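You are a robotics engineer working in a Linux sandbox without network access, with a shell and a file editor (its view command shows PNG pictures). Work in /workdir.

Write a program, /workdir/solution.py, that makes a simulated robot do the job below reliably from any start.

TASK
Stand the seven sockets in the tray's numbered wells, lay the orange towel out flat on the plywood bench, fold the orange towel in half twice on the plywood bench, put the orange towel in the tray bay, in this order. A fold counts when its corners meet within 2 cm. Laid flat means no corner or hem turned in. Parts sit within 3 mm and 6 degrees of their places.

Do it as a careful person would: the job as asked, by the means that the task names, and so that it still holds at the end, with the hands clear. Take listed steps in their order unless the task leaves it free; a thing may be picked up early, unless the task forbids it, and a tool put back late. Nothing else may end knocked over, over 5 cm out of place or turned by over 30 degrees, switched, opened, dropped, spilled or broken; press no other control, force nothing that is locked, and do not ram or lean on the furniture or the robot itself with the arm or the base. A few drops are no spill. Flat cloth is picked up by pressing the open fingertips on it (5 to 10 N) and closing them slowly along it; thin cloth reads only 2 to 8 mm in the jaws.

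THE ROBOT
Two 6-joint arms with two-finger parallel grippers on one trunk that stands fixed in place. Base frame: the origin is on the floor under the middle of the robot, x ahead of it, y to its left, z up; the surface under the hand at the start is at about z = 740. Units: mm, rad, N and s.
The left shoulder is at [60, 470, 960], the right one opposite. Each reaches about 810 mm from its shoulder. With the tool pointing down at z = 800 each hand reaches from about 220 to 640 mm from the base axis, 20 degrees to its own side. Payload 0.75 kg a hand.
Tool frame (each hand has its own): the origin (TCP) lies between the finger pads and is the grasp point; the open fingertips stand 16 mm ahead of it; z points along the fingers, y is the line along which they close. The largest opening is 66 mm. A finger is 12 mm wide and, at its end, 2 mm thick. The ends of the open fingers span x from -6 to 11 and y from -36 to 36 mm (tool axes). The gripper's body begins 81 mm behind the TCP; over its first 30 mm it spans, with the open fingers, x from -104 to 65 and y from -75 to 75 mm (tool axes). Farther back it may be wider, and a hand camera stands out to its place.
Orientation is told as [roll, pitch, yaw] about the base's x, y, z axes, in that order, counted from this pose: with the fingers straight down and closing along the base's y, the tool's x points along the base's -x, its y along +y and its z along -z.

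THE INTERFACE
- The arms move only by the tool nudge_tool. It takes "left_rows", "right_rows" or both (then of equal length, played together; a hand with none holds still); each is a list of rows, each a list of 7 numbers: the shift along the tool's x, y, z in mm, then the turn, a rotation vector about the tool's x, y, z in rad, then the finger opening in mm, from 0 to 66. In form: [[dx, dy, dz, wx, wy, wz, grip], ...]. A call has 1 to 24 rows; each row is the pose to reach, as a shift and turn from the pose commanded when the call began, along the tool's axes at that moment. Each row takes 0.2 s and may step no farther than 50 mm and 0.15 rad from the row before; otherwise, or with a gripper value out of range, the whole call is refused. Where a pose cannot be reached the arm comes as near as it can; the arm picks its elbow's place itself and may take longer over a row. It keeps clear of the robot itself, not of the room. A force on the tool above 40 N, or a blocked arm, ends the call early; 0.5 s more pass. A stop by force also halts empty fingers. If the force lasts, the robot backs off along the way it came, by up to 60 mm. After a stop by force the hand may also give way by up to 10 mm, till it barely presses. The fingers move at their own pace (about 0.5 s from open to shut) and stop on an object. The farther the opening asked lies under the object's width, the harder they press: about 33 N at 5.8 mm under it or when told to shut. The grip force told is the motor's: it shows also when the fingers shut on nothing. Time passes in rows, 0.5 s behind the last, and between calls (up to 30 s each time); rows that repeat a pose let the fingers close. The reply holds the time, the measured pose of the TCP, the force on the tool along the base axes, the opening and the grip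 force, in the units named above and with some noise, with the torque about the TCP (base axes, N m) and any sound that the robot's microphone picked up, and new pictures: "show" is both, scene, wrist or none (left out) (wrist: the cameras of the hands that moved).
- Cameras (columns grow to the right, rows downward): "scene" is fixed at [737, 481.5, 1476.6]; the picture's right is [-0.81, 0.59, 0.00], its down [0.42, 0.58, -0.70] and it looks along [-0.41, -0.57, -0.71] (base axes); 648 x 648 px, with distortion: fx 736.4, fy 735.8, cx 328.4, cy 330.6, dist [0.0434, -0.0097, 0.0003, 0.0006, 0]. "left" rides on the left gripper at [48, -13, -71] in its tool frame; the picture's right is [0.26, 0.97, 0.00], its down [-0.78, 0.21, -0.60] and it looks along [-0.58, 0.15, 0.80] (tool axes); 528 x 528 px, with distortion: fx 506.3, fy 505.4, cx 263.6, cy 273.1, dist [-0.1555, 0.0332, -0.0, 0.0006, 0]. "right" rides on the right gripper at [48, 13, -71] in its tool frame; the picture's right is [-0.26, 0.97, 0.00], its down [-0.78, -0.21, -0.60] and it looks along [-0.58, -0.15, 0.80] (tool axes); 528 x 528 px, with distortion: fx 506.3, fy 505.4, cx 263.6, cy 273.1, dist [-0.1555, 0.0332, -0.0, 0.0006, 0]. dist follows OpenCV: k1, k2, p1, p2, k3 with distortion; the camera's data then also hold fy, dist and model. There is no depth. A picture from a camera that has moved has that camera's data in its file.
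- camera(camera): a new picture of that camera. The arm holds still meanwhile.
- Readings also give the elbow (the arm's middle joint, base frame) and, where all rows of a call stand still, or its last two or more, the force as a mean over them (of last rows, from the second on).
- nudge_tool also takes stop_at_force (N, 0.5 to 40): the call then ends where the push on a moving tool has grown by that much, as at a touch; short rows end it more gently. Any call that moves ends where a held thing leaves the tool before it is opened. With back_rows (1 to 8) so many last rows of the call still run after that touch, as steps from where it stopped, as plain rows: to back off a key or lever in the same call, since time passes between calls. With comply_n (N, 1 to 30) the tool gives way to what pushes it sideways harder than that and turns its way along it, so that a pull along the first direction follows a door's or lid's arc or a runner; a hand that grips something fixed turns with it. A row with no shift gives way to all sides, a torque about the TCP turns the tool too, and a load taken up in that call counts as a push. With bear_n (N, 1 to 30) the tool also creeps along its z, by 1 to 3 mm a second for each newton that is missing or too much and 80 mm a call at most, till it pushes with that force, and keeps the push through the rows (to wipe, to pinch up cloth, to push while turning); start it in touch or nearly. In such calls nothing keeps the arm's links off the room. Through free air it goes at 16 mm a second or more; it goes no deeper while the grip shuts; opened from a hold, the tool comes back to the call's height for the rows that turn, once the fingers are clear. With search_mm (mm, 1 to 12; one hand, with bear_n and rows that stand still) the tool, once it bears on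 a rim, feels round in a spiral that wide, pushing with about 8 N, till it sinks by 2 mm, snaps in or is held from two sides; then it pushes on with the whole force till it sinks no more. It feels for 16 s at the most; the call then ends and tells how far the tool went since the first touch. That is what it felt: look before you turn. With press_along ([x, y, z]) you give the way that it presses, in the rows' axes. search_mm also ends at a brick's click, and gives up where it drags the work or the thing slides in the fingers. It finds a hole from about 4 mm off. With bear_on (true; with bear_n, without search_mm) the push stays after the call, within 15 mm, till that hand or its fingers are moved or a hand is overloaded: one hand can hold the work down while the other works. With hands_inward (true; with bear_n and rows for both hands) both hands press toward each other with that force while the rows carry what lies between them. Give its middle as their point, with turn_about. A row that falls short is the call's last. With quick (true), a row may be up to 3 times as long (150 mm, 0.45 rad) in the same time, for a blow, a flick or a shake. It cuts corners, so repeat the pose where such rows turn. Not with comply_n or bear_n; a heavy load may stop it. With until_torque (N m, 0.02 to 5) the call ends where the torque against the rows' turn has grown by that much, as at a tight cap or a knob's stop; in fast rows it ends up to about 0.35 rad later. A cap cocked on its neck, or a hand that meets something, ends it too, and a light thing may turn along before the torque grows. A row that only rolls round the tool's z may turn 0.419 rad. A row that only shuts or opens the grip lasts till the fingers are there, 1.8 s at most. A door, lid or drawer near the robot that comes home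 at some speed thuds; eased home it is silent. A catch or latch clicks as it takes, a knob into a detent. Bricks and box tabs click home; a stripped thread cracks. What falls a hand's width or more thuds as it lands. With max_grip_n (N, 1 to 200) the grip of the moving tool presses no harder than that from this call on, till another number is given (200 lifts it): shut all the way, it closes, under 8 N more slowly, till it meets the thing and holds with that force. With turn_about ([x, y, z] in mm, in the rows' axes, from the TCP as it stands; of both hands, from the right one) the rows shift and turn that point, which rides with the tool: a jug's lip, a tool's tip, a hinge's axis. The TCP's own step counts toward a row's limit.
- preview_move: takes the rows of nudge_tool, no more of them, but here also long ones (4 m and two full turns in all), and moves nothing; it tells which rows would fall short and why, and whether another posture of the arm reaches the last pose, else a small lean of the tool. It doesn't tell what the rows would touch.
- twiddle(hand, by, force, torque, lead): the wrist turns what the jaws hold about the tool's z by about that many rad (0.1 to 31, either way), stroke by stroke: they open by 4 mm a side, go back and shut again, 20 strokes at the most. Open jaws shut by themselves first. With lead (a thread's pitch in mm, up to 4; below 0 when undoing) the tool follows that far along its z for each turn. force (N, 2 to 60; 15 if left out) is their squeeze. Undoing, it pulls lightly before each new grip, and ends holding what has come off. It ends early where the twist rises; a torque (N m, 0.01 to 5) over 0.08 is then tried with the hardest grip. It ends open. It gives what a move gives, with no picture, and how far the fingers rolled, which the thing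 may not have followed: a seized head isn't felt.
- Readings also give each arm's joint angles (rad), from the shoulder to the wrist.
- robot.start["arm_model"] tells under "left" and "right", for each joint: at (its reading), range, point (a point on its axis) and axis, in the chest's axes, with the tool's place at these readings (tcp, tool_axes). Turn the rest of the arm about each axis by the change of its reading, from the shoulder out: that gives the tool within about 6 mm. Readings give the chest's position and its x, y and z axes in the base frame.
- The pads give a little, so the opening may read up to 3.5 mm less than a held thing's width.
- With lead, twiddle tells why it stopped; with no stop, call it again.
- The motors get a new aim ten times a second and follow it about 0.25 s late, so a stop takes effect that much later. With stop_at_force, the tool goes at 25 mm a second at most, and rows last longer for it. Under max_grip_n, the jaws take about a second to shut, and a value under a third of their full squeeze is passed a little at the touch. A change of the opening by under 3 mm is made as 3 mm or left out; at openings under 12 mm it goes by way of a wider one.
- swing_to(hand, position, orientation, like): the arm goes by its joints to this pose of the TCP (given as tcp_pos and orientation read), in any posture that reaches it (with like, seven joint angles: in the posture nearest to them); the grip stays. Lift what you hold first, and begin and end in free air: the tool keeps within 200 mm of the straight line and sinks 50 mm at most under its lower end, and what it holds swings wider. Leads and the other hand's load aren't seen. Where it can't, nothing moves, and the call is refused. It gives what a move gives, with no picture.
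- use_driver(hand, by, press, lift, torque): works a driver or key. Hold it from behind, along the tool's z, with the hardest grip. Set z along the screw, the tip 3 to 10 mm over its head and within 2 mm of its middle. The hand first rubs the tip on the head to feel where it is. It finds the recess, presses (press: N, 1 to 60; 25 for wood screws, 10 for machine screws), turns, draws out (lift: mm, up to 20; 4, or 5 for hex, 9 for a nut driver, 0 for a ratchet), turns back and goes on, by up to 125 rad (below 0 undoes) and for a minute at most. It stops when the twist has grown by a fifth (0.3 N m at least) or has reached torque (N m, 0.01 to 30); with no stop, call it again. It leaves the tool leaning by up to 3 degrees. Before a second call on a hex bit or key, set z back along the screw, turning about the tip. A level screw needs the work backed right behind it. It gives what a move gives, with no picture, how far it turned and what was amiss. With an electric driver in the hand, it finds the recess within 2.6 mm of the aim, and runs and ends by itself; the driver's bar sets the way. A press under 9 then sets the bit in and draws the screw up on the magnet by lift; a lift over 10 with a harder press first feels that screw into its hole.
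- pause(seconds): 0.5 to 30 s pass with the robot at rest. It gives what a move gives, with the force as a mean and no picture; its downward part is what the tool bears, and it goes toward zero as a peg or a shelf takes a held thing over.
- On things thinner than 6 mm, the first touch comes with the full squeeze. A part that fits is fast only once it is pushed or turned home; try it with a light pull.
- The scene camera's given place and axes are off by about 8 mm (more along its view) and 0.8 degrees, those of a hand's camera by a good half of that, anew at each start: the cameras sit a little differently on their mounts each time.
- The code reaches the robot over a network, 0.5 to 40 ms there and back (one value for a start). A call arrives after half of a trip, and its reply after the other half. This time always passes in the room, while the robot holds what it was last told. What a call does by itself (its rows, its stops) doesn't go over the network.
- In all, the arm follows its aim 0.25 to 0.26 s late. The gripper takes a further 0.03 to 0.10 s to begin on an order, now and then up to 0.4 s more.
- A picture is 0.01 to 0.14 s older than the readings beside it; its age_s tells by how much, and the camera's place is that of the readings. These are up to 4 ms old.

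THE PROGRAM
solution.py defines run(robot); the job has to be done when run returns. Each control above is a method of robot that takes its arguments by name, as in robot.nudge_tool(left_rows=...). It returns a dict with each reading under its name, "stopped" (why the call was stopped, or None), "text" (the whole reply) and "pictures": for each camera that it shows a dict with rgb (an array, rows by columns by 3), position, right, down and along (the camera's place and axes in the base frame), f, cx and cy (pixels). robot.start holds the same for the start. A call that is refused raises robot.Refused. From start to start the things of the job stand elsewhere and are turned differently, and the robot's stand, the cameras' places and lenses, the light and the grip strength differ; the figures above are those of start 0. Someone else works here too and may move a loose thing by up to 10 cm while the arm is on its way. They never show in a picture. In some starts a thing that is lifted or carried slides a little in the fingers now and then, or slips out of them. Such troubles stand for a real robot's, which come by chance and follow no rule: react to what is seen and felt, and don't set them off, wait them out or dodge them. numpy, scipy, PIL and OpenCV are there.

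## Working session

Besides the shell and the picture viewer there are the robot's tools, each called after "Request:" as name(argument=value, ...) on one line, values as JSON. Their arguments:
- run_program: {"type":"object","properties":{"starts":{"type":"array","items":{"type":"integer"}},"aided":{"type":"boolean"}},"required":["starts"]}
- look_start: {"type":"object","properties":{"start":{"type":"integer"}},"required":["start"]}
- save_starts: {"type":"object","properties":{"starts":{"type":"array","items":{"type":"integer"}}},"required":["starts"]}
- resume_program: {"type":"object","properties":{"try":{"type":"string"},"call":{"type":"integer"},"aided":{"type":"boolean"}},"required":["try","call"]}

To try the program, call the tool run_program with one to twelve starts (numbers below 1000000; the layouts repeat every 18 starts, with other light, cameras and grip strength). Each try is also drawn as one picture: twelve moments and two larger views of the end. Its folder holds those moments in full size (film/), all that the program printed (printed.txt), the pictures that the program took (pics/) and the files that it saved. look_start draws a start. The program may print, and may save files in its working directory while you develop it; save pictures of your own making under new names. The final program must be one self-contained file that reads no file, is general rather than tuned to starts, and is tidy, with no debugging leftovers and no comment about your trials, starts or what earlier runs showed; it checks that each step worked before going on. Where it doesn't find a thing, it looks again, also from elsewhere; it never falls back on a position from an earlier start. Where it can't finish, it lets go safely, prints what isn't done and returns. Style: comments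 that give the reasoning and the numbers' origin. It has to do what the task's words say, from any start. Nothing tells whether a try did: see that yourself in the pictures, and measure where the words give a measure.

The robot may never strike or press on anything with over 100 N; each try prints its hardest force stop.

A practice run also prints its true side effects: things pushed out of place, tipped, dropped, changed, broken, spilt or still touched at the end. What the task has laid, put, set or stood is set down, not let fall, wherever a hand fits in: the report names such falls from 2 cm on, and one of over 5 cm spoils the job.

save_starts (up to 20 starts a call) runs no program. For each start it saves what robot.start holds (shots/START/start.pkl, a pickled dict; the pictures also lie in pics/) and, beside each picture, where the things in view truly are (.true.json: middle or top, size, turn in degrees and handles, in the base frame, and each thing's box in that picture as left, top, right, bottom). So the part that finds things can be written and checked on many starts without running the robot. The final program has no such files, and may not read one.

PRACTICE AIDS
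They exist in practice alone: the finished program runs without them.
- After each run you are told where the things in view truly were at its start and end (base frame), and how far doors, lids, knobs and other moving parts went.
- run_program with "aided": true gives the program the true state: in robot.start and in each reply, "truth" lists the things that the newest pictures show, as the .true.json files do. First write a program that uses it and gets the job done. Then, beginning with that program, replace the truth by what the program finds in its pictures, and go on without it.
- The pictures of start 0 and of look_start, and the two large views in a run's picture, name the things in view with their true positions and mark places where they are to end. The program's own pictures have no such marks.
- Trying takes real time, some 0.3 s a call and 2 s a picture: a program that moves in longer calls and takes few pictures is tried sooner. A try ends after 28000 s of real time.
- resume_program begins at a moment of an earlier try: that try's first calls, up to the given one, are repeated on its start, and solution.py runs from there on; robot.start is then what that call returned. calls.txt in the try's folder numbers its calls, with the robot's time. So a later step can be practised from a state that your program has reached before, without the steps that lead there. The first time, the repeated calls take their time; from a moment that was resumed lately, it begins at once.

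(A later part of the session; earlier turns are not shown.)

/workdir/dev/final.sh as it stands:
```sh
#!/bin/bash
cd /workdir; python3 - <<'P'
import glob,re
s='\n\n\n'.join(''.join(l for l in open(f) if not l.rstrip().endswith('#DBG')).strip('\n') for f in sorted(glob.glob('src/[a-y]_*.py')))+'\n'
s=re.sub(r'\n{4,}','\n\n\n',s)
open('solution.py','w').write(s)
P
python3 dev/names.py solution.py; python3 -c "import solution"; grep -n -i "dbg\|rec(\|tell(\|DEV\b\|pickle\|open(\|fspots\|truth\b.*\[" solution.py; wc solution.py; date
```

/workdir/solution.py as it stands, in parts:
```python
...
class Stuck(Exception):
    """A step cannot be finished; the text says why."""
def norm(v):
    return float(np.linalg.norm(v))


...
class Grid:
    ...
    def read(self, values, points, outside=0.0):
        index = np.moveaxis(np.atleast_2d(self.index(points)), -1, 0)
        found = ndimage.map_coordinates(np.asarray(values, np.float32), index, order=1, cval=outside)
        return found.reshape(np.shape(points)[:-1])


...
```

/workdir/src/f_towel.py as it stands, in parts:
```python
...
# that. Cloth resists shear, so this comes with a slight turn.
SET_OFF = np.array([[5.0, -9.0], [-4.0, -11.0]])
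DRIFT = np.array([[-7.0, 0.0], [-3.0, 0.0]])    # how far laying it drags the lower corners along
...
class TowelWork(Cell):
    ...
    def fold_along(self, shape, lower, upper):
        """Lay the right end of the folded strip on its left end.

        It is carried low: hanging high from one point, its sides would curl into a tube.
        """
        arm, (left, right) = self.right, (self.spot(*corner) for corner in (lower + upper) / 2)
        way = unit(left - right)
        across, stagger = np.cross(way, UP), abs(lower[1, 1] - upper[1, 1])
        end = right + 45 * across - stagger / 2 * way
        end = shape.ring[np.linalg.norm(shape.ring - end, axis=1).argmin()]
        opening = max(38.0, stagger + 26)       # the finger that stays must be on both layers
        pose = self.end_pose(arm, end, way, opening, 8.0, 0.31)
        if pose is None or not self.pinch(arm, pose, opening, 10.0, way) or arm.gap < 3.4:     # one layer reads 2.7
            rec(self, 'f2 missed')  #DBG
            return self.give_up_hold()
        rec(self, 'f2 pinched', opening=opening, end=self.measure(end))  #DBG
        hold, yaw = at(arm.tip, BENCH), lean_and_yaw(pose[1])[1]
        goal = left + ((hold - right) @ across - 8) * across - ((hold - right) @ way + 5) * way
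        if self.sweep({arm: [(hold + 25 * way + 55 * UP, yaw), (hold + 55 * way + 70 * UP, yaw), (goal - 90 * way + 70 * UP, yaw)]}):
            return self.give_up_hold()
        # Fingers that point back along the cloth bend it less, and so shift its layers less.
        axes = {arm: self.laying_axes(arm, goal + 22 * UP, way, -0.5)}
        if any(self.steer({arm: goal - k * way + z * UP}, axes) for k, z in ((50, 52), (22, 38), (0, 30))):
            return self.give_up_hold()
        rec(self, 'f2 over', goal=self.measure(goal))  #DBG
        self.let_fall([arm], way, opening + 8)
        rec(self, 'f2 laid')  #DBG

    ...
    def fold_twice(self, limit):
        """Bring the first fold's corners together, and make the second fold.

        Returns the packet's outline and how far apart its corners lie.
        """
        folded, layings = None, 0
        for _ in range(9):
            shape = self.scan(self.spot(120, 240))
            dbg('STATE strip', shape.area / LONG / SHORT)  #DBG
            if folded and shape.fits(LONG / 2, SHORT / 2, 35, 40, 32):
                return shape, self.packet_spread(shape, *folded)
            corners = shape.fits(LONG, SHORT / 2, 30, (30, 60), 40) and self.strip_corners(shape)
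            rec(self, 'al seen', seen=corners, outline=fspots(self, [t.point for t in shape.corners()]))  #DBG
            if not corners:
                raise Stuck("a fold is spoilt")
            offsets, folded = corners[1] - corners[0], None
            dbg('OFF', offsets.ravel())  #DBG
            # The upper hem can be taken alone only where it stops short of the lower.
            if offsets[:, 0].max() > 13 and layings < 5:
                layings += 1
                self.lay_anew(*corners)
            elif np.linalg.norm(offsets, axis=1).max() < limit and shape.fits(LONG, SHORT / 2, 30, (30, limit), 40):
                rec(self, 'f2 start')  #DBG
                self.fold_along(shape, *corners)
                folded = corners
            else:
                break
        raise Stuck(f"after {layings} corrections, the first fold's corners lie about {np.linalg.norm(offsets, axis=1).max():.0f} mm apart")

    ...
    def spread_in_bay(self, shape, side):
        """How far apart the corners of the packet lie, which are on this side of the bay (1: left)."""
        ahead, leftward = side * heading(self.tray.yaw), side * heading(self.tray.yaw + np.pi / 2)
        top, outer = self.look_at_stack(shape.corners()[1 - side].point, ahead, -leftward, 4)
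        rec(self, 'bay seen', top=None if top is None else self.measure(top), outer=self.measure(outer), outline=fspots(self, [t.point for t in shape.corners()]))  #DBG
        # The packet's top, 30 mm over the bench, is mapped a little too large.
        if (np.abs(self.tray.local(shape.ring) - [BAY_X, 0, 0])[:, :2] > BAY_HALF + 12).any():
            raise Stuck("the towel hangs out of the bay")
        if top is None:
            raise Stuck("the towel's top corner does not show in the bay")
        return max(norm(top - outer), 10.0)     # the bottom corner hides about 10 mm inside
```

```bash
cd /workdir && cat src/e_sockets.py
```

```text
# ======================================================================================
# Sockets
# ======================================================================================

# Outer diameter and height of each size, measured in pictures; a well is 1.8 mm wider.
DIAMETER = dict(zip(SIZES, (16.2, 18.8, 21.7, 24.7, 27.5, 31.1, 34.5)))
HEIGHT = dict(zip(SIZES, (37.0, 38.0, 39.0, 40.0, 42.0, 43.0, 45.0)))
DRIVE = {size: 9.5 if size < 17 else 12.7 for size in SIZES}
CHAMFER, WELL_DEPTH = 1.0, 14.2
# Fingertips over the socket's foot. A deep grasp keeps the socket from pivoting on the pads,
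# and still brings it to within 4 mm of the well's floor.
GRASP_HEIGHT = 12.0
TRAVEL = BENCH + 70.0       # clears seated sockets (53 mm over the bench) and the heap of cloth
SURE = 0.52                 # edge agreement: sockets reach 0.6 to 0.8, clutter 0.4
FAIR = 0.44                 # the flanks of a fallen socket mirror the bench, so it reaches less,
FAINT = 0.3                 # and less still from the side, where neither of its ends shows


class Socket:
    """A socket's size and pose: the middle of its foot, and axes whose z points to its mouth."""

    def __init__(self, size, foot, axes=np.eye(3), score=0.0):
        self.size, self.foot, self.axes, self.score = size, np.array(foot, float), axes, score
        self.radius, self.height = DIAMETER[size] / 2, HEIGHT[size]

    @classmethod
    def lying(cls, size, ground, towards):
        """A socket on its side over a point of the ground, with its mouth towards a bearing."""
        axes = turn(towards * UP) @ turn(np.pi / 2 * Y_AXIS)
        return cls(size, ground + DIAMETER[size] / 2 * UP - HEIGHT[size] / 2 * axes[:, 2], axes)

    @property
    def top(self):
        return self.foot + self.height * self.axes[:, 2]

    @property
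    def middle(self):
        return (self.foot + self.top) / 2

    @property
    def fallen(self):
        return self.tilt > 0.8

    @property
    def tilt(self):
        return float(np.arccos(np.clip(self.axes[2, 2], -1, 1)))

    def body(self):
        """Points round the foot and the mouth."""
        ring = self.radius * np.array([heading(angle) for angle in np.arange(12) * np.pi / 6]) @ self.axes.T
        return np.vstack([self.foot + ring, self.top + ring])

    def distance(self, points):
        """How far points lie outside the socket."""
        local = (points - self.foot) @ self.axes
        return np.maximum(np.linalg.norm(local[..., :2], axis=-1) - self.radius,
                          np.abs(local[..., 2] - self.height / 2) - self.height / 2)

    def grasp(self, yaw, lean):
        """The tool's pose, with yaw and lean in the socket's own axes, that centres it on the pads."""
        axes = tool_axes(yaw, lean)
        ahead = np.clip(11 * np.tan(lean) - 1.5, 7 - self.radius, self.radius - 7)
        tip = (GRASP_HEIGHT + 7 * np.sin(abs(lean))) * UP + ahead * heading(yaw)
        return self.foot + self.axes @ (tip - TIP * axes[:, 2]), self.axes @ axes

    def carried(self, old, new):
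        """This socket after the hand that holds it has gone from one pose to another."""
        spin = new[1] @ old[1].T
        return Socket(self.size, new[0] + spin @ (self.foot - old[0]), spin @ self.axes, self.score)

    def outline(self, eye):
        """The edges that show from eye, about the middle of the mouth: points and directions."""
        r, h, c = self.radius, self.height, CHAMFER
        sight = self.axes.T @ (eye - self.top)
        angle = np.arange(36) * np.pi / 18
        out, along = np.c_[np.cos(angle), np.sin(angle), 0 * angle], np.c_[-np.sin(angle), np.cos(angle), 0 * angle]
        near = out @ sight > r
        edges = [(r * out - c * UP, along, (out + UP) @ sight > r), (r * out - h * UP, along, near | (sight[2] < -h))]
        if not -h < sight[2] < 0:       # an end shows: the mouth's hexagon, or the square drive in the foot
            z, flats, width = (0, 6, self.size) if sight[2] > 0 else (-h, 4, DRIVE[self.size])
            flat, slide = np.divmod((np.arange(36) + 0.5) * flats / 36, 1)
            side = np.c_[-np.sin(flat * 2 * np.pi / flats), np.cos(flat * 2 * np.pi / flats), 0 * flat]
            hole = width / 2 * (np.cross(side, UP) + 6 / flats * (slide[:, None] - 0.5) * side)
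            edges += [((r - c) * out + z * UP, along, ...), (hole + z * UP, side, ...)]
        if norm(sight[:2]) > 1.5 * r:
            for graze in np.array([-1, 1]) * np.arccos(r / norm(sight[:2])):
                line = r * heading(bearing(sight) + graze) - np.linspace(0.15, 0.95, 9)[:, None] * h * UP
                edges.append((line, np.tile(UP, (9, 1)), ...))
        return tuple(np.vstack([edge[k][edge[2]] for edge in edges]) @ self.axes.T for k in (0, 1))

    def gleams(self, view):
        """True if the rim round the mouth shows as bright grey steel, unlike wood or an empty well.

        Against the picture's median, steel has under 0.5 of the warmth and over 0.75 of the blue;
        an empty well, whose edges fit nearly as well, has over 0.8 and under 0.5.
        """
        ring = np.array([[heading(k * np.pi / 12) for k in range(24)]]) @ self.axes.T
        rim, seen = view.resample(self.top + (self.radius - CHAMFER + 0.55 * self.size) / 2 * ring)
        if seen.sum() < 6:
            return False
        (red, _, blue), (usual_red, _, usual_blue) = (np.median(rgb + 8.0, 0) for rgb in (rim[seen], view.rgb[view.free][::50]))
        return np.log(red / blue) < 0.65 * np.log(usual_red / usual_blue) and blue > 0.6 * usual_blue

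    def fitted(self, view, shifts, turns=(), blurs=(0.8, 0.55, 0.4, 0.28, 0.25, 0.25), count=300):
        """The pose nearby whose edges run best along those in the picture.

        shifts and turns list the ways in which the pose is unsure, each as long as the doubt.
        Polished steel mirrors its surroundings, so only the edges' direction counts, not their
        sign. The search draws poses at random and closes in on the best (cross-entropy method),
        in a picture blurred by fewer millimetres in each round.
        """
        random = np.random.default_rng(0)
        ways = np.array([[*shift, 0, 0, 0] for shift in shifts] + [[0, 0, 0, *spin] for spin in turns])
        mean, spread, socket = np.zeros(len(ways) + 1), np.diag([1.0] * len(ways) + [0.6]), self
        for blur in blurs:
            points, along = socket.outline(view.pos)
            draws = random.normal(size=(count, len(mean))) @ spread.T
            draws[0] = 0
            steps = draws[:, :-1] @ ways + np.outer(draws[:, -1], np.r_[0, 0, 0, socket.axes[:, 2]])
            spins = Rotation.from_rotvec(steps[:, 3:]).as_matrix()
            # Only the hole shows a turn about the axis; the silhouette must not turn with it.
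            tilts = Rotation.from_rotvec(draws[:, :-1] @ ways[:, 3:]).as_matrix()
            inner = (np.linalg.norm(np.cross(points, socket.axes[:, 2]), axis=1) < self.radius - CHAMFER - 0.01)[None, :, None]
            moved, ahead = (np.where(inner, p @ spins.swapaxes(1, 2), p @ tilts.swapaxes(1, 2))
                            + socket.top + steps[:, None, :3] for p in (points, points + 0.3 * along))
            pixels = blur * view.focal[0] / norm(self.top - view.pos)
            scores = view.agreement(moved, ahead, 2 ** (np.clip(round(2 * np.log2(pixels)), -1, 6) / 2))
            order = np.argsort(0.002 * ((mean + draws)[:, :-1] ** 2).sum(1) - scores)[:count // 10]
            weights = np.linspace(1, 0.1, len(order)) ** 2
            best = np.average(draws[order], 0, weights)
            spread = np.linalg.cholesky(1.2 * np.cov(draws[order].T, aweights=weights) + 0.04 * spread @ spread.T)
            mean, step = mean + best, np.average(steps[order], 0, weights)
            axes = turn(step[3:]) @ socket.axes
            socket = Socket(self.size, socket.top + step[:3] - self.height * axes[:, 2], axes, scores[order[0]])
        return socket


def spot_standing(view, tray, near, reach, sizes):
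    """The upright sockets of these sizes round a point; on the tray only if that point is.

    Rings of each size are tried all over the picture, rectified at the height of the mouths;
    the best places are then fitted with the whole outline of the sizes that come into question.
    """
    grid, level = Grid(near[:2] - reach, near[:2] + reach, 0.8), tray.ground(near) + HEIGHT[17]
    flat = view.rectified(grid, level)
    edges = flat.edges(1.2) * flat.free
    offset = (np.indices((53, 53)).T - 26) @ [1, 1j] * grid.step
    scores = []
    for size in SIZES:
        rings = sum(np.exp(-((np.abs(offset) - radius) / 0.9) ** 2) for radius in (DIAMETER[size] / 2 - 0.3, 0.53 * size))
        kernel = rings * np.exp(2j * np.angle(offset)) / rings.sum()
        scores.append(sum(cv2.filter2D(part(edges).astype(np.float32), -1, part(kernel)) for part in (np.real, np.imag)))
    found = []
    for index in peaks(np.max(scores, 0) * ((tray.distance(grid.points(level)) > 4) | (tray.distance(near) < 0)), 10, 0.25)[:10]:
        pixel, likely = view.project(at(grid.place(index), level)), SIZES[np.argmax([score[index] for score in scores])]
        guesses = [Socket(size, at(view.hit(pixel, z + HEIGHT[size]), z))
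                   for size in sizes if size >= likely - 3 for z in BENCH + np.array([0, TRAY_FLOOR, TRAY_ROW_TOP])]
        fits = [guess.fitted(view, np.diag([1, 1, 0.5]), count=200) for guess in guesses if tray.ground(guess.foot) == guess.foot[2]]
        found += sorted((fit for fit in fits if fit.score > SURE and fit.gleams(view)), key=lambda fit: -fit.score)[:1]
    return found


def fit_lying(view, tray, size, middle, towards):
    """A socket lying about along a bearing, fitted with its mouth at the one end and at the other."""
    guesses = (Socket.lying(size, at(middle, tray.ground(middle)), towards + k * np.pi) for k in (0, 1))
    return [guess.fitted(view, np.diag([2.5, 2.5, 0.5]), [0.08 * UP], (1.2, 0.8, 0.55, 0.4, 0.28, 0.25), 200) for guess in guesses]


def spot_lying(view, tray, near, reach, sizes):
    """The fallen sockets of these sizes round a point: patches of grey steel on the warm wood."""
    grid = Grid(near[:2] - reach, near[:2] + reach, 1.0)
    points, (red, _, blue) = grid.points(BENCH + 14), cv2.split(cv2.GaussianBlur(view.rgb.astype(np.float32), (0, 0), 1.0) + 8)
    warmth, seen = view.resample(points, np.log(red / blue))
    seen &= tray.local(points)[..., 0] > -255
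    labels, count = ndimage.label(ndimage.binary_opening(seen & (warmth < 0.55 * np.median(warmth[seen])), iterations=3))
    found = []
    for label in range(1, count + 1):
        patch = points[labels == label]
        middle, sides, angle = cv2.minAreaRect(patch[:, :2].astype(np.float32))
        likely = sorted((size for size in sizes if 0.5 < len(patch) / (DIAMETER[size] * HEIGHT[size]) < 1.6),
                        key=lambda size: abs(DIAMETER[size] - min(sides)))
        fits = [fit for size in likely[:3] for k in (0, 1) if 28 < sides[k] < 62
                for fit in fit_lying(view, tray, size, at(middle, BENCH), np.radians(angle + 90 * k))]
        dbg("   patch", np.round(middle), np.round(sides), [(f.size, round(float(f.score), 2)) for f in fits]) if fits else None  #DBG
        found += sorted((fit for fit in fits if fit.score > FAIR), key=lambda fit: -fit.score)[:1]
    return found


class SocketWork(Cell):
    """Finds the sockets and stands each in its well."""

    def __init__(self, robot):
        super().__init__(robot)
        self.loose = []         # sockets known to be outside their wells
        self.seated = set()     # sizes seen standing in their wells
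        self.cloth = []         # points of the bench seen covered by the towel
        self.mirages = []       # places that turned out to hold no socket that can be taken

    def in_well(self, size):
        return Socket(size, self.tray.well(size) - WELL_DEPTH * UP)

    def obstacles(self, without=None):
        return [s for s in self.loose if s is not without] + [self.in_well(size) for size in self.seated]

    def unseated(self):
        return sorted(set(SIZES) - self.seated)

    # ---- finding ----

    def remember(self, sockets):
        """Note sightings; of two at one place, the surer stands. A size may be one off until seen close."""
        for socket in sockets:
            refuted = sum(norm(socket.middle - place) < 10 for place in self.mirages)
            rivals = [s for s in self.loose if norm(s.middle - socket.middle) < 15 or (s.fallen and s.size == socket.size)]
            if (refuted < 1 + 2 * (socket.score > 0.62)
                    and all(norm((self.tray.well(size) - socket.foot)[:2]) > 15 for size in self.seated)
                    and all((not socket.fallen, socket.score) > (not s.fallen, s.score) for s in rivals)):
                self.loose = [s for s in self.loose if s not in rivals] + [socket]

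    def shows_seated(self, view, size):
        """True if the picture shows the socket standing on the floor of its well, 14 mm under the rim."""
        wanted = self.in_well(size)
        seen = wanted.fitted(view, np.diag([1.5, 1.5, 2]), 0.03 * np.eye(3)[:2])
        dbg("check", size, seen.score, seen.top - wanted.top, np.degrees(seen.tilt))  #DBG
        return seen.score > SURE and norm(seen.top - wanted.top) < 6 and seen.gleams(view)

    def review_wells(self):
        """Look along the row: find the tray anew, and see which sockets stand in their wells."""
        known, self.seated = self.seated, set()
        for y in (-60, 60, -120, 120):
            arm = self.look_down(self.tray.place(WELL_X, y, 40), 300)
            if arm:
                view = self.look(arm)
                fitted, _, agree = snap_to_tray(view, self.tray, 120, known)
                moved = tray_as_seen(self.tray, view, fitted, self.tray.well(17))
                dbg("review", agree, moved.well(17) - self.tray.well(17))  #DBG
                if agree > 60 and norm(moved.well(17) - self.tray.well(17)) > 6:
                    self.tray = moved
                self.seated |= {size for size in self.unseated() if self.shows_seated(view, size)}
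            if y > 0 and self.seated >= known:
                return

    def survey(self, first=None):
        """Look down on the bench, place after place, until all loose sockets are found."""
        strip = [self.tray.place(-170, y, 30) for y in (130, -30, -190, -350)]
        wider = [self.tray.place(x, y, 30) for x, y in ((-190, 270), (-200, 50), (-200, -110), (-20, 70), (-20, -70), (-60, -260),
                                                        (-150, -480), (-30, 230), (80, -260), (60, -450))]
        self.loose, self.cloth, views = [], [], []
        for target in ([] if first is None else [at(first, BENCH + 30)]) + strip + wider:
            arm = self.look_down(target, 330)
            if arm:
                views.append((self.look(arm), target))
                view = views[-1][0]
                self.remember(spot_standing(view, self.tray, target, 190, self.unseated()))
< truncated lines 255-267 >
...def find_mouth(self, socket):
        """A fallen socket as seen from beyond its ends, or None if it is no longer there."""
        line, lead, fits = bearing(socket.axes[:, 2]), 0.0, []
        for towards in sorted((line, line + np.pi), key=lambda angle: -np.cos(angle)):
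            arm = self.look_down(socket.middle, 260, unit(heading(towards) - UP))
            if arm and abs(lead) < 0.06:
                view = self.look(arm)
                seen = fit_lying(view, self.tray, socket.size, socket.middle, line)
                dbg("mouth", socket.size, [round(float(f.score), 2) for f in seen], unit(view.pos - socket.middle) @ heading(line))  #DBG
                if max(fit.score for fit in seen) > FAIR:
                    lead, fits = lead + seen[0].score - seen[1].score, seen
            if abs(lead) > 0.06:
                break
        return fits[int(lead < 0)] if fits else None

    def close_look(self, arm, socket):
        """The socket as seen from just behind the grasp, or None if it is no longer there."""
        view = self.look(arm)
        if socket.fallen:
            seen = [socket.fitted(view, np.diag([2, 2, 0.5]), [0.04 * UP], (1.2, 0.8, 0.55, 0.4, 0.28))]
        else:
            seen = spot_standing(view, self.tray, socket.foot, 45, self.unseated())
        return max((s for s in seen if norm(s.foot - socket.foot) < 12 and s.score > FAINT), key=lambda s: s.score, default=None)

    # ---- planning ----

    def best_grasp(self, arm, socket, lean, spare, others):
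        """Cost and pose of the roomiest grasp with this lean; a fallen socket leaves one yaw only."""
        best = (np.inf, None)
        for yaw in [bearing(socket.axes.T @ UP * -lean)] if socket.fallen else np.arange(48) * np.pi / 24:
            pos, axes = socket.grasp(yaw, lean)
            if arm.reaches(pos, axes) and arm.reaches(pos + 70 * UP, axes, 10):
                cost = 0.5 * abs(arm.angles(pos, axes)[5])
                if cost < best[0]:
                    room = self.clearance((pos, axes), 2 * socket.radius + spare, others, self.cloth)
                    best = min(best, (cost + 0.12 * max(8 - room, 0) ** 2, (pos, axes)), key=lambda option: option[0])
        return best

    def plan(self, socket, goal):
        """The cheapest way to make socket into goal: cost, arm, and the tool's pose at both.

        The hand's body clears the bench up to a lean of 0.85 rad, just enough to right a fallen
        socket: it is taken leaning from its mouth's side, and stood up leaning the other way.
        """
        others, best = self.obstacles(socket), (np.inf, None, None, None)
        leans = np.arange(0, 0.61, 0.1)
        if socket.fallen:
            leans = np.outer((1.57, 1.35, 1.1) if goal.fallen else (0.82,), (1, -1)).ravel()
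        for lean in leans:
            for arm in self.arms:
                # Leant by over 0.4 rad, the camera sees a held socket from the side and misjudges its tilt.
                cost = 8 * (abs(lean) - leans[0]) ** 2 + 60 * max(lean - 0.4, 0) * (not socket.fallen)
                start = self.best_grasp(arm, socket, lean, 14, others) if cost < best[0] else (np.inf, None)
                if cost + start[0] < best[0]:
                    end = self.best_grasp(arm, goal, lean, 10, others)
                    best = min(best, (cost + start[0] + end[0], arm, start[1], end[1]), key=lambda option: option[0])
        return best

    def free_places(self, socket):
        """Places on the bench with room for the socket, those between the arms first."""
        places = [self.tray.place(x, y - self.tray.pos[1], 0) for y in sorted(range(-250, 251, 25), key=abs) for x in (-190, -215, -160)]
        return [place for place in places if self.tray.distance(place) > 40
                and all(s.distance(place + 10 * UP) > 42 for s in self.obstacles(socket))
                and np.linalg.norm(np.reshape(self.cloth, (-1, 3)) - place, axis=1).min(initial=99) > 35]

    def stopover(self, socket):
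        """A pose on the free bench that the socket can be given, and from which it can go on."""
        places = self.free_places(socket)
        steps = [(Socket(socket.size, place), self.in_well(socket.size)) for place in places]
        if socket.fallen:
            steps += [(Socket.lying(socket.size, place, k * np.pi / 4), Socket(socket.size, place)) for place in places for k in range(8)]
        loose, self.loose = self.loose, [s for s in self.loose if s is not socket]
        goal = next((goal for limit in (4, 6) for goal, then in steps
                     if self.plan(socket, goal)[0] < limit and self.plan(goal, then)[0] < limit), None)
        self.loose = loose
        return goal

    def next_step(self, socket):
        """The socket's next pose, and plan's way to it."""
        goal = self.in_well(socket.size)
        way = (np.inf, None, None, None) if socket.fallen else self.plan(socket, goal)
        stop = self.stopover(socket) if way[0] > 6 else None
        return (stop, self.plan(socket, stop)) if stop else (goal, way)

    # ---- handling ----

    def pick(self, arm, socket, pose):
        """Grasp the socket. Returns it if the fingers' gap fits its size (the pads give by about 0.6 mm)."""
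        miss = self.creep(arm, pose, pose[1][:, 2], (42, 22, 8, 0), grip=2 * socket.radius + 14)
        for _ in range(2):
            if norm(miss) > 2.5:
                miss = self.creep(arm, pose, UP, (0,))
        dbg("pick miss", miss)  #DBG
        if norm(miss) < 5:
            self.set_grip(arm, 0, rows=2)
            size = min(SIZES, key=lambda size: abs(DIAMETER[size] - 0.6 - arm.gap)) if socket.fallen else socket.size
            if abs(DIAMETER[size] - 0.6 - arm.gap) < 1.4:
                return Socket(size, socket.foot, socket.axes)
        self.let_go(arm, 2 * socket.radius + 14)
        return None

    def let_go(self, arm, opening):
        """Open the fingers and draw them back along their length."""
        self.set_grip(arm, opening, rows=2)
        pos, axes = arm.goal
        self.move(arm, (pos + axes[:, 2] * 70 / axes[2, 2], axes), step=18)

    def look_in_hand(self, arm, expected):
        """Measure how the socket sits in the fingers. Returns it, or None, and the picture."""
        view, (x, y, z) = self.look(arm), arm.pose[1].T
        bare = view.placed(view.pos, view.axes)
        bare.free = np.ones_like(view.free)
        held = expected.fitted(bare, [2 * x, 1.5 * y, 2 * z], [0.03 * x, 0.06 * y])
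        if held.score < 0.6:        # it may have slid or pivoted on the pads
            guesses = [Socket(held.size, arm.tip + turn(pivot * y) @ (expected.foot - arm.tip) + slide * z, turn(pivot * y) @ expected.axes)
                       for slide in (-4, 0, 5, 10, 15) for pivot in (-0.4, -0.2, 0, 0.2, 0.4)]
            slid = max((guess.fitted(bare, [3 * x, y, 3 * z], [0.03 * x, 0.1 * y], (1.2, 0.8, 0.55, 0.4, 0.28), 200)
                        for guess in guesses), key=lambda fit: fit.score)
            held = slid if slid.score > held.score + 0.1 else held
        held = held.fitted(bare, [0.5 * x, 0.4 * y, 0.5 * z], [0.012 * x, 0.02 * y], (0.28, 0.25, 0.2, 0.2))
        dbg("in hand", held.score, "foot", arm.pose[1].T @ (held.foot - arm.tip), "change", arm.pose[1].T @ (held.foot - expected.foot), np.degrees(held.tilt))  #DBG
        return held if held.score > FAIR else None, view

    def follow_tray(self, view, hidden):
        """Correct the tray's place by a close picture, if that shows enough of its edges."""
        for socket in hidden:
            view.hide(socket.body(), 4)
        fitted, _, agree = fit_to_tray(view, self.tray, (14, 9, 6, 4, 3), [0.002, 0.002, 0.012, 3, 3, 0.5])
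        dbg("tray", agree)  #DBG
        if agree >= 14:
            self.tray = tray_as_seen(self.tray, view, fitted, self.tray.well(hidden[0].size))

    def sink(self, arm, held, axes):
        """Feel the held socket into its well with the tool turned to axes; True once it is in.

        Every move leaves the wrist about a millimetre off, which is all the play there is. So
        the foot is kept pressed on the rim by some 3 N (the arm yields 1 mm to a newton) and
        steered by the readings, in a widening spiral, until it sinks. Harder, it would pivot
        between the pads or drag the tray.
        """
        well, (pos, now) = self.tray.well(held.size), arm.pose
        hold = now.T @ (held.foot - pos)
        enough = min(WELL_DEPTH, (axes @ (TIP * UP - hold))[2] - 5.5 * abs(axes[2, 0])) - 3
        self.creep(arm, (well + 2 * UP - axes @ hold, axes), -UP, (32, 18, 8, 3, 0))
        lag, push, last = (arm.goal[0] - arm.pose[0])[2], 3.0, -np.inf
        for step in range(18):
            pos, now = arm.pose
            miss = well - pos - now @ hold
            dbg("   sink", step, miss)  #DBG
            if miss[2] > enough:
                return True
            if miss[2] > 2:     # inside: the wall steers, and only its friction has to be overcome
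                push, steer = push + 1.5 if miss[2] < last + 1 else 3.5, 0.3 * miss
            else:
                push, steer = 3.0, 0.8 * (miss + 0.16 * max(step - 5, 0) * heading(2.0 * step))
            if push > 9:
                break
            last = miss[2]
            self.play({arm: [(at(arm.goal[0] + steer, pos[2] + lag - push), arm.goal[1])]})
        return False

    def seat(self, arm, held, pose):
        """Bring the held socket over its well and stand it there. Returns it if it is still held."""
        axes = pose[1]
        for _ in range(3):
            hold = arm.pose[1].T @ (held.foot - arm.pose[0])
            # Looking from behind the grasp shows the well's rim beside the socket's foot.
            over = self.tray.well(held.size) - axes @ hold + axes[:, 2] * (TRAVEL - 3 - BENCH - TRAY_ROW_TOP) / axes[2, 2]
            before = arm.pose
            self.move(arm, (at(arm.goal[0], max(arm.goal[0][2], over[2] + 8)), arm.goal[1]), (over + 8 * UP, axes), (over, axes), step=30)
            if arm.gap < held.radius:
                return None
            held = held.carried(before, arm.pose)
            seen, view = self.look_in_hand(arm, held)
            if seen is None:
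                break
            self.follow_tray(view, [seen] + self.obstacles())
            before = arm.pose
            axes = turn(np.cross(seen.axes[:, 2], UP)) @ before[1]
            if self.sink(arm, seen, axes):
                return self.let_go(arm, 2 * held.radius + 10)
            held = seen.carried(before, arm.pose)
        return held

    def set_down(self, arm, held, goal, pose):
        """Put the held socket on the bench. False if it is lost on the way."""
        before = arm.pose
        over = pose[0] + (TRAVEL - BENCH) * UP
        self.move(arm, (at(arm.goal[0], max(arm.goal[0][2], over[2])), arm.goal[1]), (over, pose[1]), step=30)
        if arm.gap < held.radius:
            return False
        held = self.look_in_hand(arm, held.carried(before, arm.pose))[0] or held.carried(before, arm.pose)
        axes = turn(np.cross(held.axes[:, 2], goal.axes[:, 2])) @ arm.pose[1]
        self.creep(arm, (goal.foot - axes @ arm.pose[1].T @ (held.foot - arm.pose[0]), axes), -UP, (30, 12, 3, -2))
        self.let_go(arm, 2 * held.radius + 14)
        self.loose.append(goal)
        return True

    def put_back(self, arm, held, taken):
        """Stand a socket that will not go into its well on the nearest free place.

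        If the hand can do that nowhere, it returns to the pose in which the socket was taken.
        """
        for place in sorted(self.free_places(held), key=lambda place: norm(place - held.foot)):
            for spin in (0, 0.5, -0.5, 1, -1):
                goal = Socket(held.size, place, turn(spin * UP) @ turn(np.cross(held.axes[:, 2], UP)) @ held.axes)
                pose = (place + goal.axes @ held.axes.T @ (arm.pose[0] - held.foot), goal.axes @ held.axes.T @ arm.pose[1])
                if arm.reaches(*pose) and self.clearance(pose, 2 * held.radius + 14, self.obstacles()) > 3:
                    return self.set_down(arm, held, goal, pose)
        self.travel(arm, (taken[0] + 25 * UP, taken[1]))
        self.move(arm, taken, step=8, stop_at_force=8)
        self.let_go(arm, 2 * held.radius + 14)

    def transfer(self, socket):
        """Take one socket a step nearer to its well. False if things are not as believed."""
        self.loose.remove(socket)
        seen = self.find_mouth(socket) if socket.fallen else socket
        for _ in range(3):
            goal, (_, arm, start, end) = self.next_step(seen) if seen else (None, [None] * 4)
            if arm is None:
                self.mirages.append(socket.middle)
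                return False
            socket = seen
            dbg("TRANSFER", socket.size, socket.foot, socket.axes[:, 2], "to", goal.foot, goal.axes[:, 2], arm.name)  #DBG
            self.park(self.other(arm))
            self.travel(arm, (start[0] + start[1][:, 2] * 62 / start[1][2, 2], start[1]), grip=OPEN)
            seen = self.close_look(arm, socket)
            dbg("close", seen and (seen.size, seen.foot - socket.foot, seen.score))  #DBG
            if seen and seen.size == socket.size and norm(seen.foot - socket.foot) < 4:
                break
        else:
            return False
        held = self.pick(arm, seen, (start[0] + at(seen.middle - socket.middle, 0), start[1]))
        if held is None:
            return False
        if self.tray.distance(goal.foot) > 0:
            goal = Socket.lying(held.size, at(goal.middle, BENCH), bearing(goal.axes[:, 2])) if goal.fallen else Socket(held.size, goal.foot)
            return self.set_down(arm, held, goal, end)
        taken = arm.pose
        held = self.seat(arm, held, end)
        if held and arm.gap > held.radius:
            self.put_back(arm, held, taken)
        elif arm.grip > 0:
            self.set_grip(arm, OPEN)
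            self.seated |= {size for size in [seen.size] if self.shows_seated(self.look(arm), size)}
        return seen.size in self.seated

    def stand_sockets(self):
        self.survey()
        for _ in range(4 * len(SIZES)):
            # The roomiest first: each one gone makes room for the rest. Fallen ones need the most.
            socket = min((s for s in self.loose if s.size not in self.seated), default=None,
                         key=lambda s: 1e3 if s.fallen else min(self.plan(s, self.in_well(s.size))[0], 1e4))
            if socket is None or not self.transfer(socket):
                self.review_wells()
                if not self.unseated():
                    return
                self.survey(socket and socket.middle)
                if not self.loose:
                    if socket is None and not self.mirages:
                        break
                    self.mirages = []       # one of them may have been a socket after all
        raise Stuck(f"sockets not in their wells: {self.unseated()}")
```

```bash
cd /workdir && head -3 runs/064_start223/calls.txt; grep -n camera runs/064_start223/calls.txt | awk -F: '{print $2}' | awk '$2>500 && $2<930' | tr '\n' ';' | head -c 1500; echo; ls runs/064_start223/pics | grep png | tr '\n' ' ' | head -c 3000
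```

```text
1 2.1 s nudge_tool
2 2.2 s camera
3 5.0 s nudge_tool
318 515.6 s camera;320 517.6 s camera;332 546.9 s camera;334 548.9 s camera;336 551.4 s camera;360 610.0 s camera;362 611.9 s camera;364 614.6 s camera;376 645.4 s camera;378 647.4 s camera;380 650.1 s camera;391 671.5 s camera;393 674.6 s camera;395 677.2 s camera;418 733.5 s camera;420 735.6 s camera;422 738.2 s camera;434 764.2 s camera;436 766.3 s camera;438 769.0 s camera;450 793.4 s camera;452 795.7 s camera;454 798.5 s camera;483 857.5 s camera;485 859.5 s camera;487 861.8 s camera;489 865.0 s camera;491 867.9 s camera;493 869.9 s camera;495 872.3 s camera;497 875.5 s camera;499 878.3 s camera;501 880.3 s camera;503 882.5 s camera;505 885.7 s camera;507 888.5 s camera;509 890.6 s camera;511 892.9 s camera;513 896.1 s camera;515 899.0 s camera;517 901.0 s camera;519 903.3 s camera;521 906.6 s camera;523 909.4 s camera;525 911.5 s camera;527 913.7 s camera;529 916.9 s camera;531 920.1 s camera;533 922.7 s camera;
000_left.png 000_right.png 000_scene.png 002_scene.png 004_left.png 007_left.png 009_left.png 012_left.png 015_left.png 017_left.png 020_left.png 022_left.png 026_left.png 030_right.png 032_right.png 035_right.png 037_right.png 040_right.png 042_right.png 045_right.png 047_right.png 051_right.png 055_left.png 059_right.png 061_right.png 064_right.png 068_left.png 077_left.png 093_left.png 095_left.png 103_left.png 118_left.png 120_left.png 128_left.png 149_left.png 153_right.png 160_right.png 174_right.png 178_left.png 186_left.png 200_left.png 202_left.png 209_left.png 223_left.png 227_right.png 234_right.png 244_left.png 252_left.png 267_left.png 270_right.png 273_left.png 277_right.png 279_right.png 294_right.png 296_right.png 298_right.png 319_right.png 321_right.png 323_right.png 345_right.png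 347_right.png 349_right.png 360_right.png 363_right.png 376_right.png 378_right.png 380_right.png 406_right.png 408_right.png 410_right.png 423_right.png 425_right.png 427_right.png 438_right.png 440_right.png 443_right.png 467_right.png 469_right.png 471_right.png 484_right.png 486_right.png 488_right.png 501_right.png 503_right.png 505_right.png 535_right.png 537_right.png 539_right.png 541_right.png 543_right.png 545_right.png 547_right.png 549_right.png 551_right.png 554_right.png 556_right.png 558_right.png 560_right.png 562_right.png 564_right.png 566_right.png 568_right.png 570_right.png 572_right.png 574_right.png 576_right.png 578_right.png 580_right.png 582_right.png 584_right.png 586_right.png 602_right.png 606_left.png 610_right.png 612_right.png 625_right.png 638_right.png 640_right.png 660_right.png 662_right.png 666_right.png 668_right.png 689_right.png 691_right.png 693_right.png 705_right.png 708_right.png 710_right.png 734_right.png 736_right.png 760_right.png 762_right.png 764_right.png 777_right.png 779_right.png 781_right.png 792_right.png 794_right.png 796_right.png 828_right.png 830_right.png 832_right.png 834_right.png 856_right.png 858_right.png 860_right.png 862_right.png 876_right.png 878_right.png 880_right.png 898_left.png 901_right.png 903_right.png 906_left.png 
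```

```bash
cd /workdir && python3 - <<'E'
import cv2, numpy as np
ks=[467,471,484,488,501,503,505,535,537,539,541,543,545,547,549,551,554,556,558,560]
ims=[cv2.resize(cv2.imread(f'runs/064_start223/pics/{k}_right.png'),(316,316),interpolation=cv2.INTER_AREA) for k in ks]
for im,f in zip(ims,ks): cv2.putText(im,str(f),(4,16),0,.6,(255,255,0),2)
cv2.imwrite('/tmp/o.png',np.vstack([np.hstack(ims[i:i+5]) for i in range(0,20,5)]))
E
```

```text
(no output)
```

View /tmp/o.png

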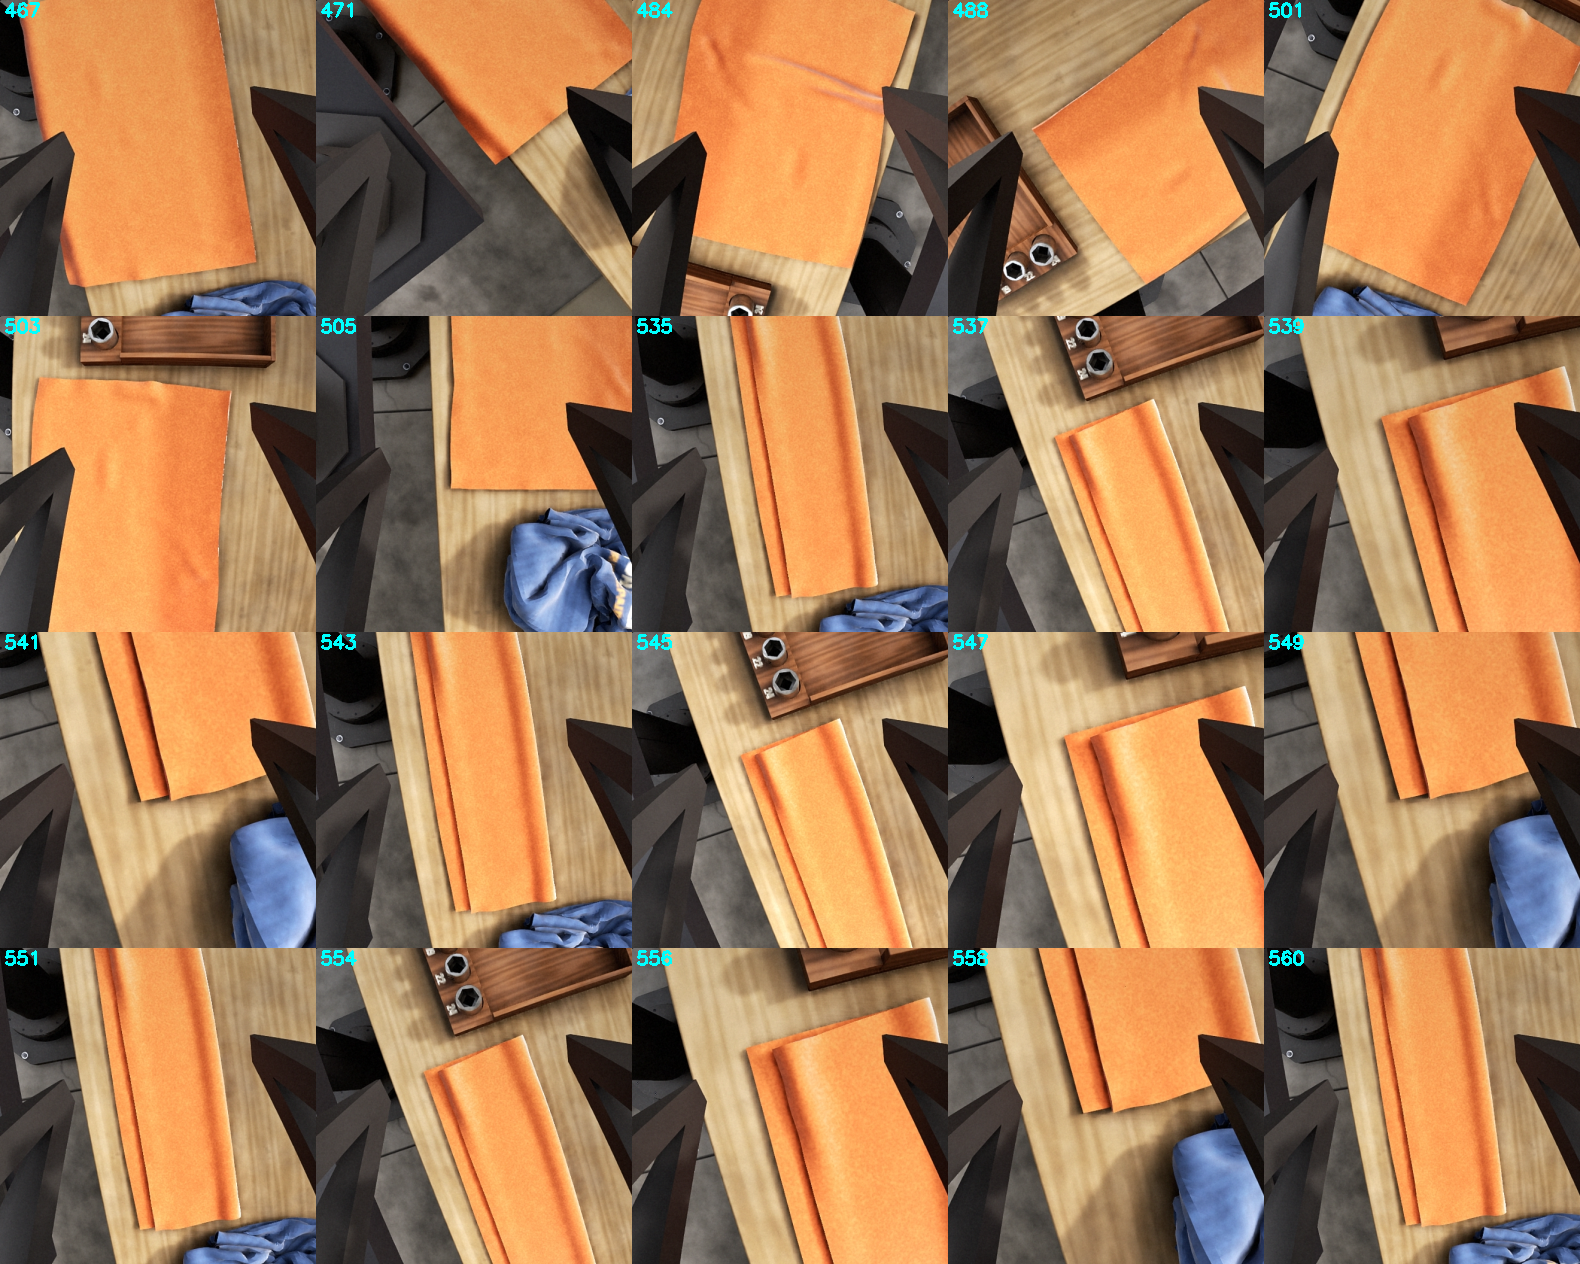

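```bash
cd /workdir && grep -h "TOWEL f1 start" runs/04[789]*/log.txt runs/063*/log.txt | sed 's/.*f1 start//; s/tips.*//' | head -50
```

```text
 [[35, 32, 3], [321, 8, 12], [348, 444, 3], [59, 459, 12]] open 0.99 top 752.00 
 [[51, 444, 6], [350, 441, 6], [352, 10, 3], [66, 6, 3]] open 0.99 top 750.00 
 [[327, 450, 5], [29, 449, 4], [31, 15, 3], [319, 17, 10]] open 1.00 top 753.00 
 [[64, 453, 20], [344, 462, 3], [337, 26, 3], [49, 41, 5]] open 0.95 top 765.00 
 [[36, 40, 3], [328, 32, 3], [308, 470, 5], [23, 461, 10]] open 0.96 top 752.00 
 [[342, 454, 3], [47, 442, 8], [58, 24, 3], [347, 16, 3]] open 0.97 top 759.00 
 [[342, 454, 3], [53, 445, 4], [63, 24, 3], [347, 16, 3]] open 0.97 top 751.00 
 [[342, 454, 3], [53, 445, 4], [65, 24, 3], [347, 16, 3]] open 0.97 top 750.00 
 [[25, 450, 9], [322, 446, 6], [315, 13, 4], [29, 16, 11]] open 1.00 top 751.00 
 [[355, 448, 3], [63, 456, 10], [46, 28, 3], [334, 11, 3]] open 0.99 top 750.00 
 [[355, 448, 3], [66, 455, 8], [48, 28, 3], [334, 11, 3]] open 0.99 top 748.00 
 [[355, 448, 3], [66, 455, 8], [49, 27, 3], [334, 11, 3]] open 0.99 top 749.00 
 [[336, 449, 3], [38, 456, 3], [37, 17, 3], [320, 15, 13]] open 0.99 top 755.00 
 [[325, 10, 9], [39, 23, 3], [54, 462, 3], [351, 443, 5]] open 1.00 top 752.00 
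 [[29, 456, 6], [326, 451, 10], [318, 16, 11], [34, 18, 3]] open 1.00 top 753.00 
 [[21, 452, 7], [320, 448, 7], [321, 16, 9], [33, 14, 3]] open 1.00 top 751.00 
 [[45, 439, 8], [338, 444, 11], [345, 9, 10], [52, 3, 3]] open 1.00 top 752.00 
 [[332, 26, 9], [38, 35, 10], [48, 472, 6], [343, 457, 4]] open 0.99 top 752.00 
 [[15, 438, 5], [313, 442, 4], [333, 18, 8], [43, 1, 3]] open 0.99 top 751.00 
 [[315, 451, 8], [18, 445, 3], [38, 7, 3], [330, 17, 11]] open 1.00 top 751.00 
 [[58, 37, 20], [343, 14, 3], [360, 450, 3], [69, 456, 3]] open 0.97 top 762.00 
 [[31, 20, 3], [321, 15, 10], [330, 448, 6], [33, 456, 3]] open 1.00 top 753.00 
 [[310, 448, 6], [13, 418, 3], [69, -1, 3], [360, 22, 12]] open 0.99 top 752.00 
 [[341, 19, 9], [46, 44, 4], [54, 451, 12], [344, 455, 6]] open 0.96 top 764.00 
 [[35, 26, 4], [324, 8, 5], [344, 447, 5], [52, 451, 14]] open 0.99 top 754.00 
 [[362, 447, 3], [69, 457, 10], [45, 38, 3], [334, 10, 3]] open 0.97 top 751.00 
 [[351, 30, 3], [61, 25, 5], [57, 462, 6], [350, 459, 3]] open 1.00 top 749.00 
 [[361, 450, 3], [71, 455, 10], [59, 39, 13], [345, 13, 6]] open 0.96 top 753.00 
 [[311, 474, 3], [30, 462, 7], [46, 47, 3], [334, 40, 9]] open 0.96 top 752.00 
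 [[357, 450, 3], [62, 456, 9], [47, 29, 3], [334, 13, 9]] open 0.99 top 750.00 
 [[32, 17, 3], [325, 23, 3], [333, 456, 6], [38, 453, 9]] open 1.00 top 749.00 
 [[329, 49, 5], [45, 28, 3], [26, 462, 3], [311, 483, 4]] open 0.97 top 751.00 
 [[309, 447, 5], [13, 421, 7], [58, -2, 4], [352, 27, 10]] open 0.98 top 754.00 
 [[365, 450, 3], [76, 454, 11], [53, 49, 7], [341, 13, 3]] open 0.95 top 760.00 
 [[51, 462, 5], [339, 461, 5], [326, 24, 3], [36, 46, 3]] open 0.96 top 751.00 
 [[342, 458, 3], [51, 452, 8], [51, 31, 3], [340, 22, 3]] open 0.97 top 750.00 
 [[323, 447, 5], [27, 456, 3], [19, 18, 6], [306, 16, 13]] open 0.99 top 754.00 
 [[325, 445, 5], [33, 454, 9], [29, 16, 7], [319, 20, 3]] open 0.99 top 750.00 
 [[50, 461, 9], [343, 449, 6], [327, 18, 3], [45, 23, 3]] open 0.98 top 757.00 
 [[341, 448, 3], [44, 456, 7], [31, 25, 3], [325, 14, 5]] open 1.00 top 748.00 
 [[360, 448, 3], [69, 462, 3], [44, 40, 3], [333, 11, 5]] open 0.98 top 750.00 
 [[336, 16, 3], [53, 20, 13], [49, 454, 5], [345, 444, 3]] open 0.99 top 753.00 
```

```bash
cd /workdir && cp -r src src_bak_0430 && python3 - <<'E'
p='src/f_towel.py'; s=open(p).read()
def rep(a,b):
    global s
    assert s.count(a)==1,a; s=s.replace(a,b)
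rep("SET_OFF = np.array([[5.0, -9.0], [-4.0, -11.0]])","SET_OFF = np.array([[5.0, -10.0], [-4.0, -12.0]])")
rep("""        goal = left + ((hold - right) @ across - 8) * across - ((hold - right) @ way + 5) * way
""","""        # The end lands about 5 mm farther out and along than the fingers hold it.
        goal = left + ((hold - right) @ across - 5) * across - ((hold - right) @ way + 5) * way
""")
rep("""        return max(norm(top - outer), 10.0)     # the bottom corner hides about 10 mm inside
""","""        # Where the top layer reaches out farthest, it hides the others, whose long hems lie about 10 mm inside.
        return np.hypot(max(abs((top - outer) @ ahead), 10.0), (top - outer) @ leftward)
""")
rep("""        raise Stuck(f"after {layings} corrections, the first fold's corners lie about {np.linalg.norm(offsets, axis=1).max():.0f} mm apart")""",
"""        raise Stuck(f"the first fold's corners stay about {np.linalg.norm(offsets, axis=1).max():.0f} mm apart")""")
open(p,'w').write(s)
E
dev/final.sh; diff solution.py solution_064.py
```

```text
  2394  17579 131696 solution.py
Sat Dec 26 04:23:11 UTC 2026
1440c1440
< SET_OFF = np.array([[5.0, -10.0], [-4.0, -12.0]])
---
> SET_OFF = np.array([[5.0, -9.0], [-4.0, -11.0]])
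2173,2174c2173
<         # The end lands about 5 mm farther out and along than the fingers hold it.
<         goal = left + ((hold - right) @ across - 5) * across - ((hold - right) @ way + 5) * way
---
>         goal = left + ((hold - right) @ across - 8) * across - ((hold - right) @ way + 5) * way
2265c2264
<         raise Stuck(f"the first fold's corners stay about {np.linalg.norm(offsets, axis=1).max():.0f} mm apart")
---
>         raise Stuck(f"after {layings} corrections, the first fold's corners lie about {np.linalg.norm(offsets, axis=1).max():.0f} mm apart")
2308,2309c2307
<         # Where the top layer reaches out farthest, it hides the others, whose long hems lie about 10 mm inside.
<         return np.hypot(max(abs((top - outer) @ ahead), 10.0), (top - outer) @ leftward)
---
>         return max(norm(top - outer), 10.0)     # the bottom corner hides about 10 mm inside
```

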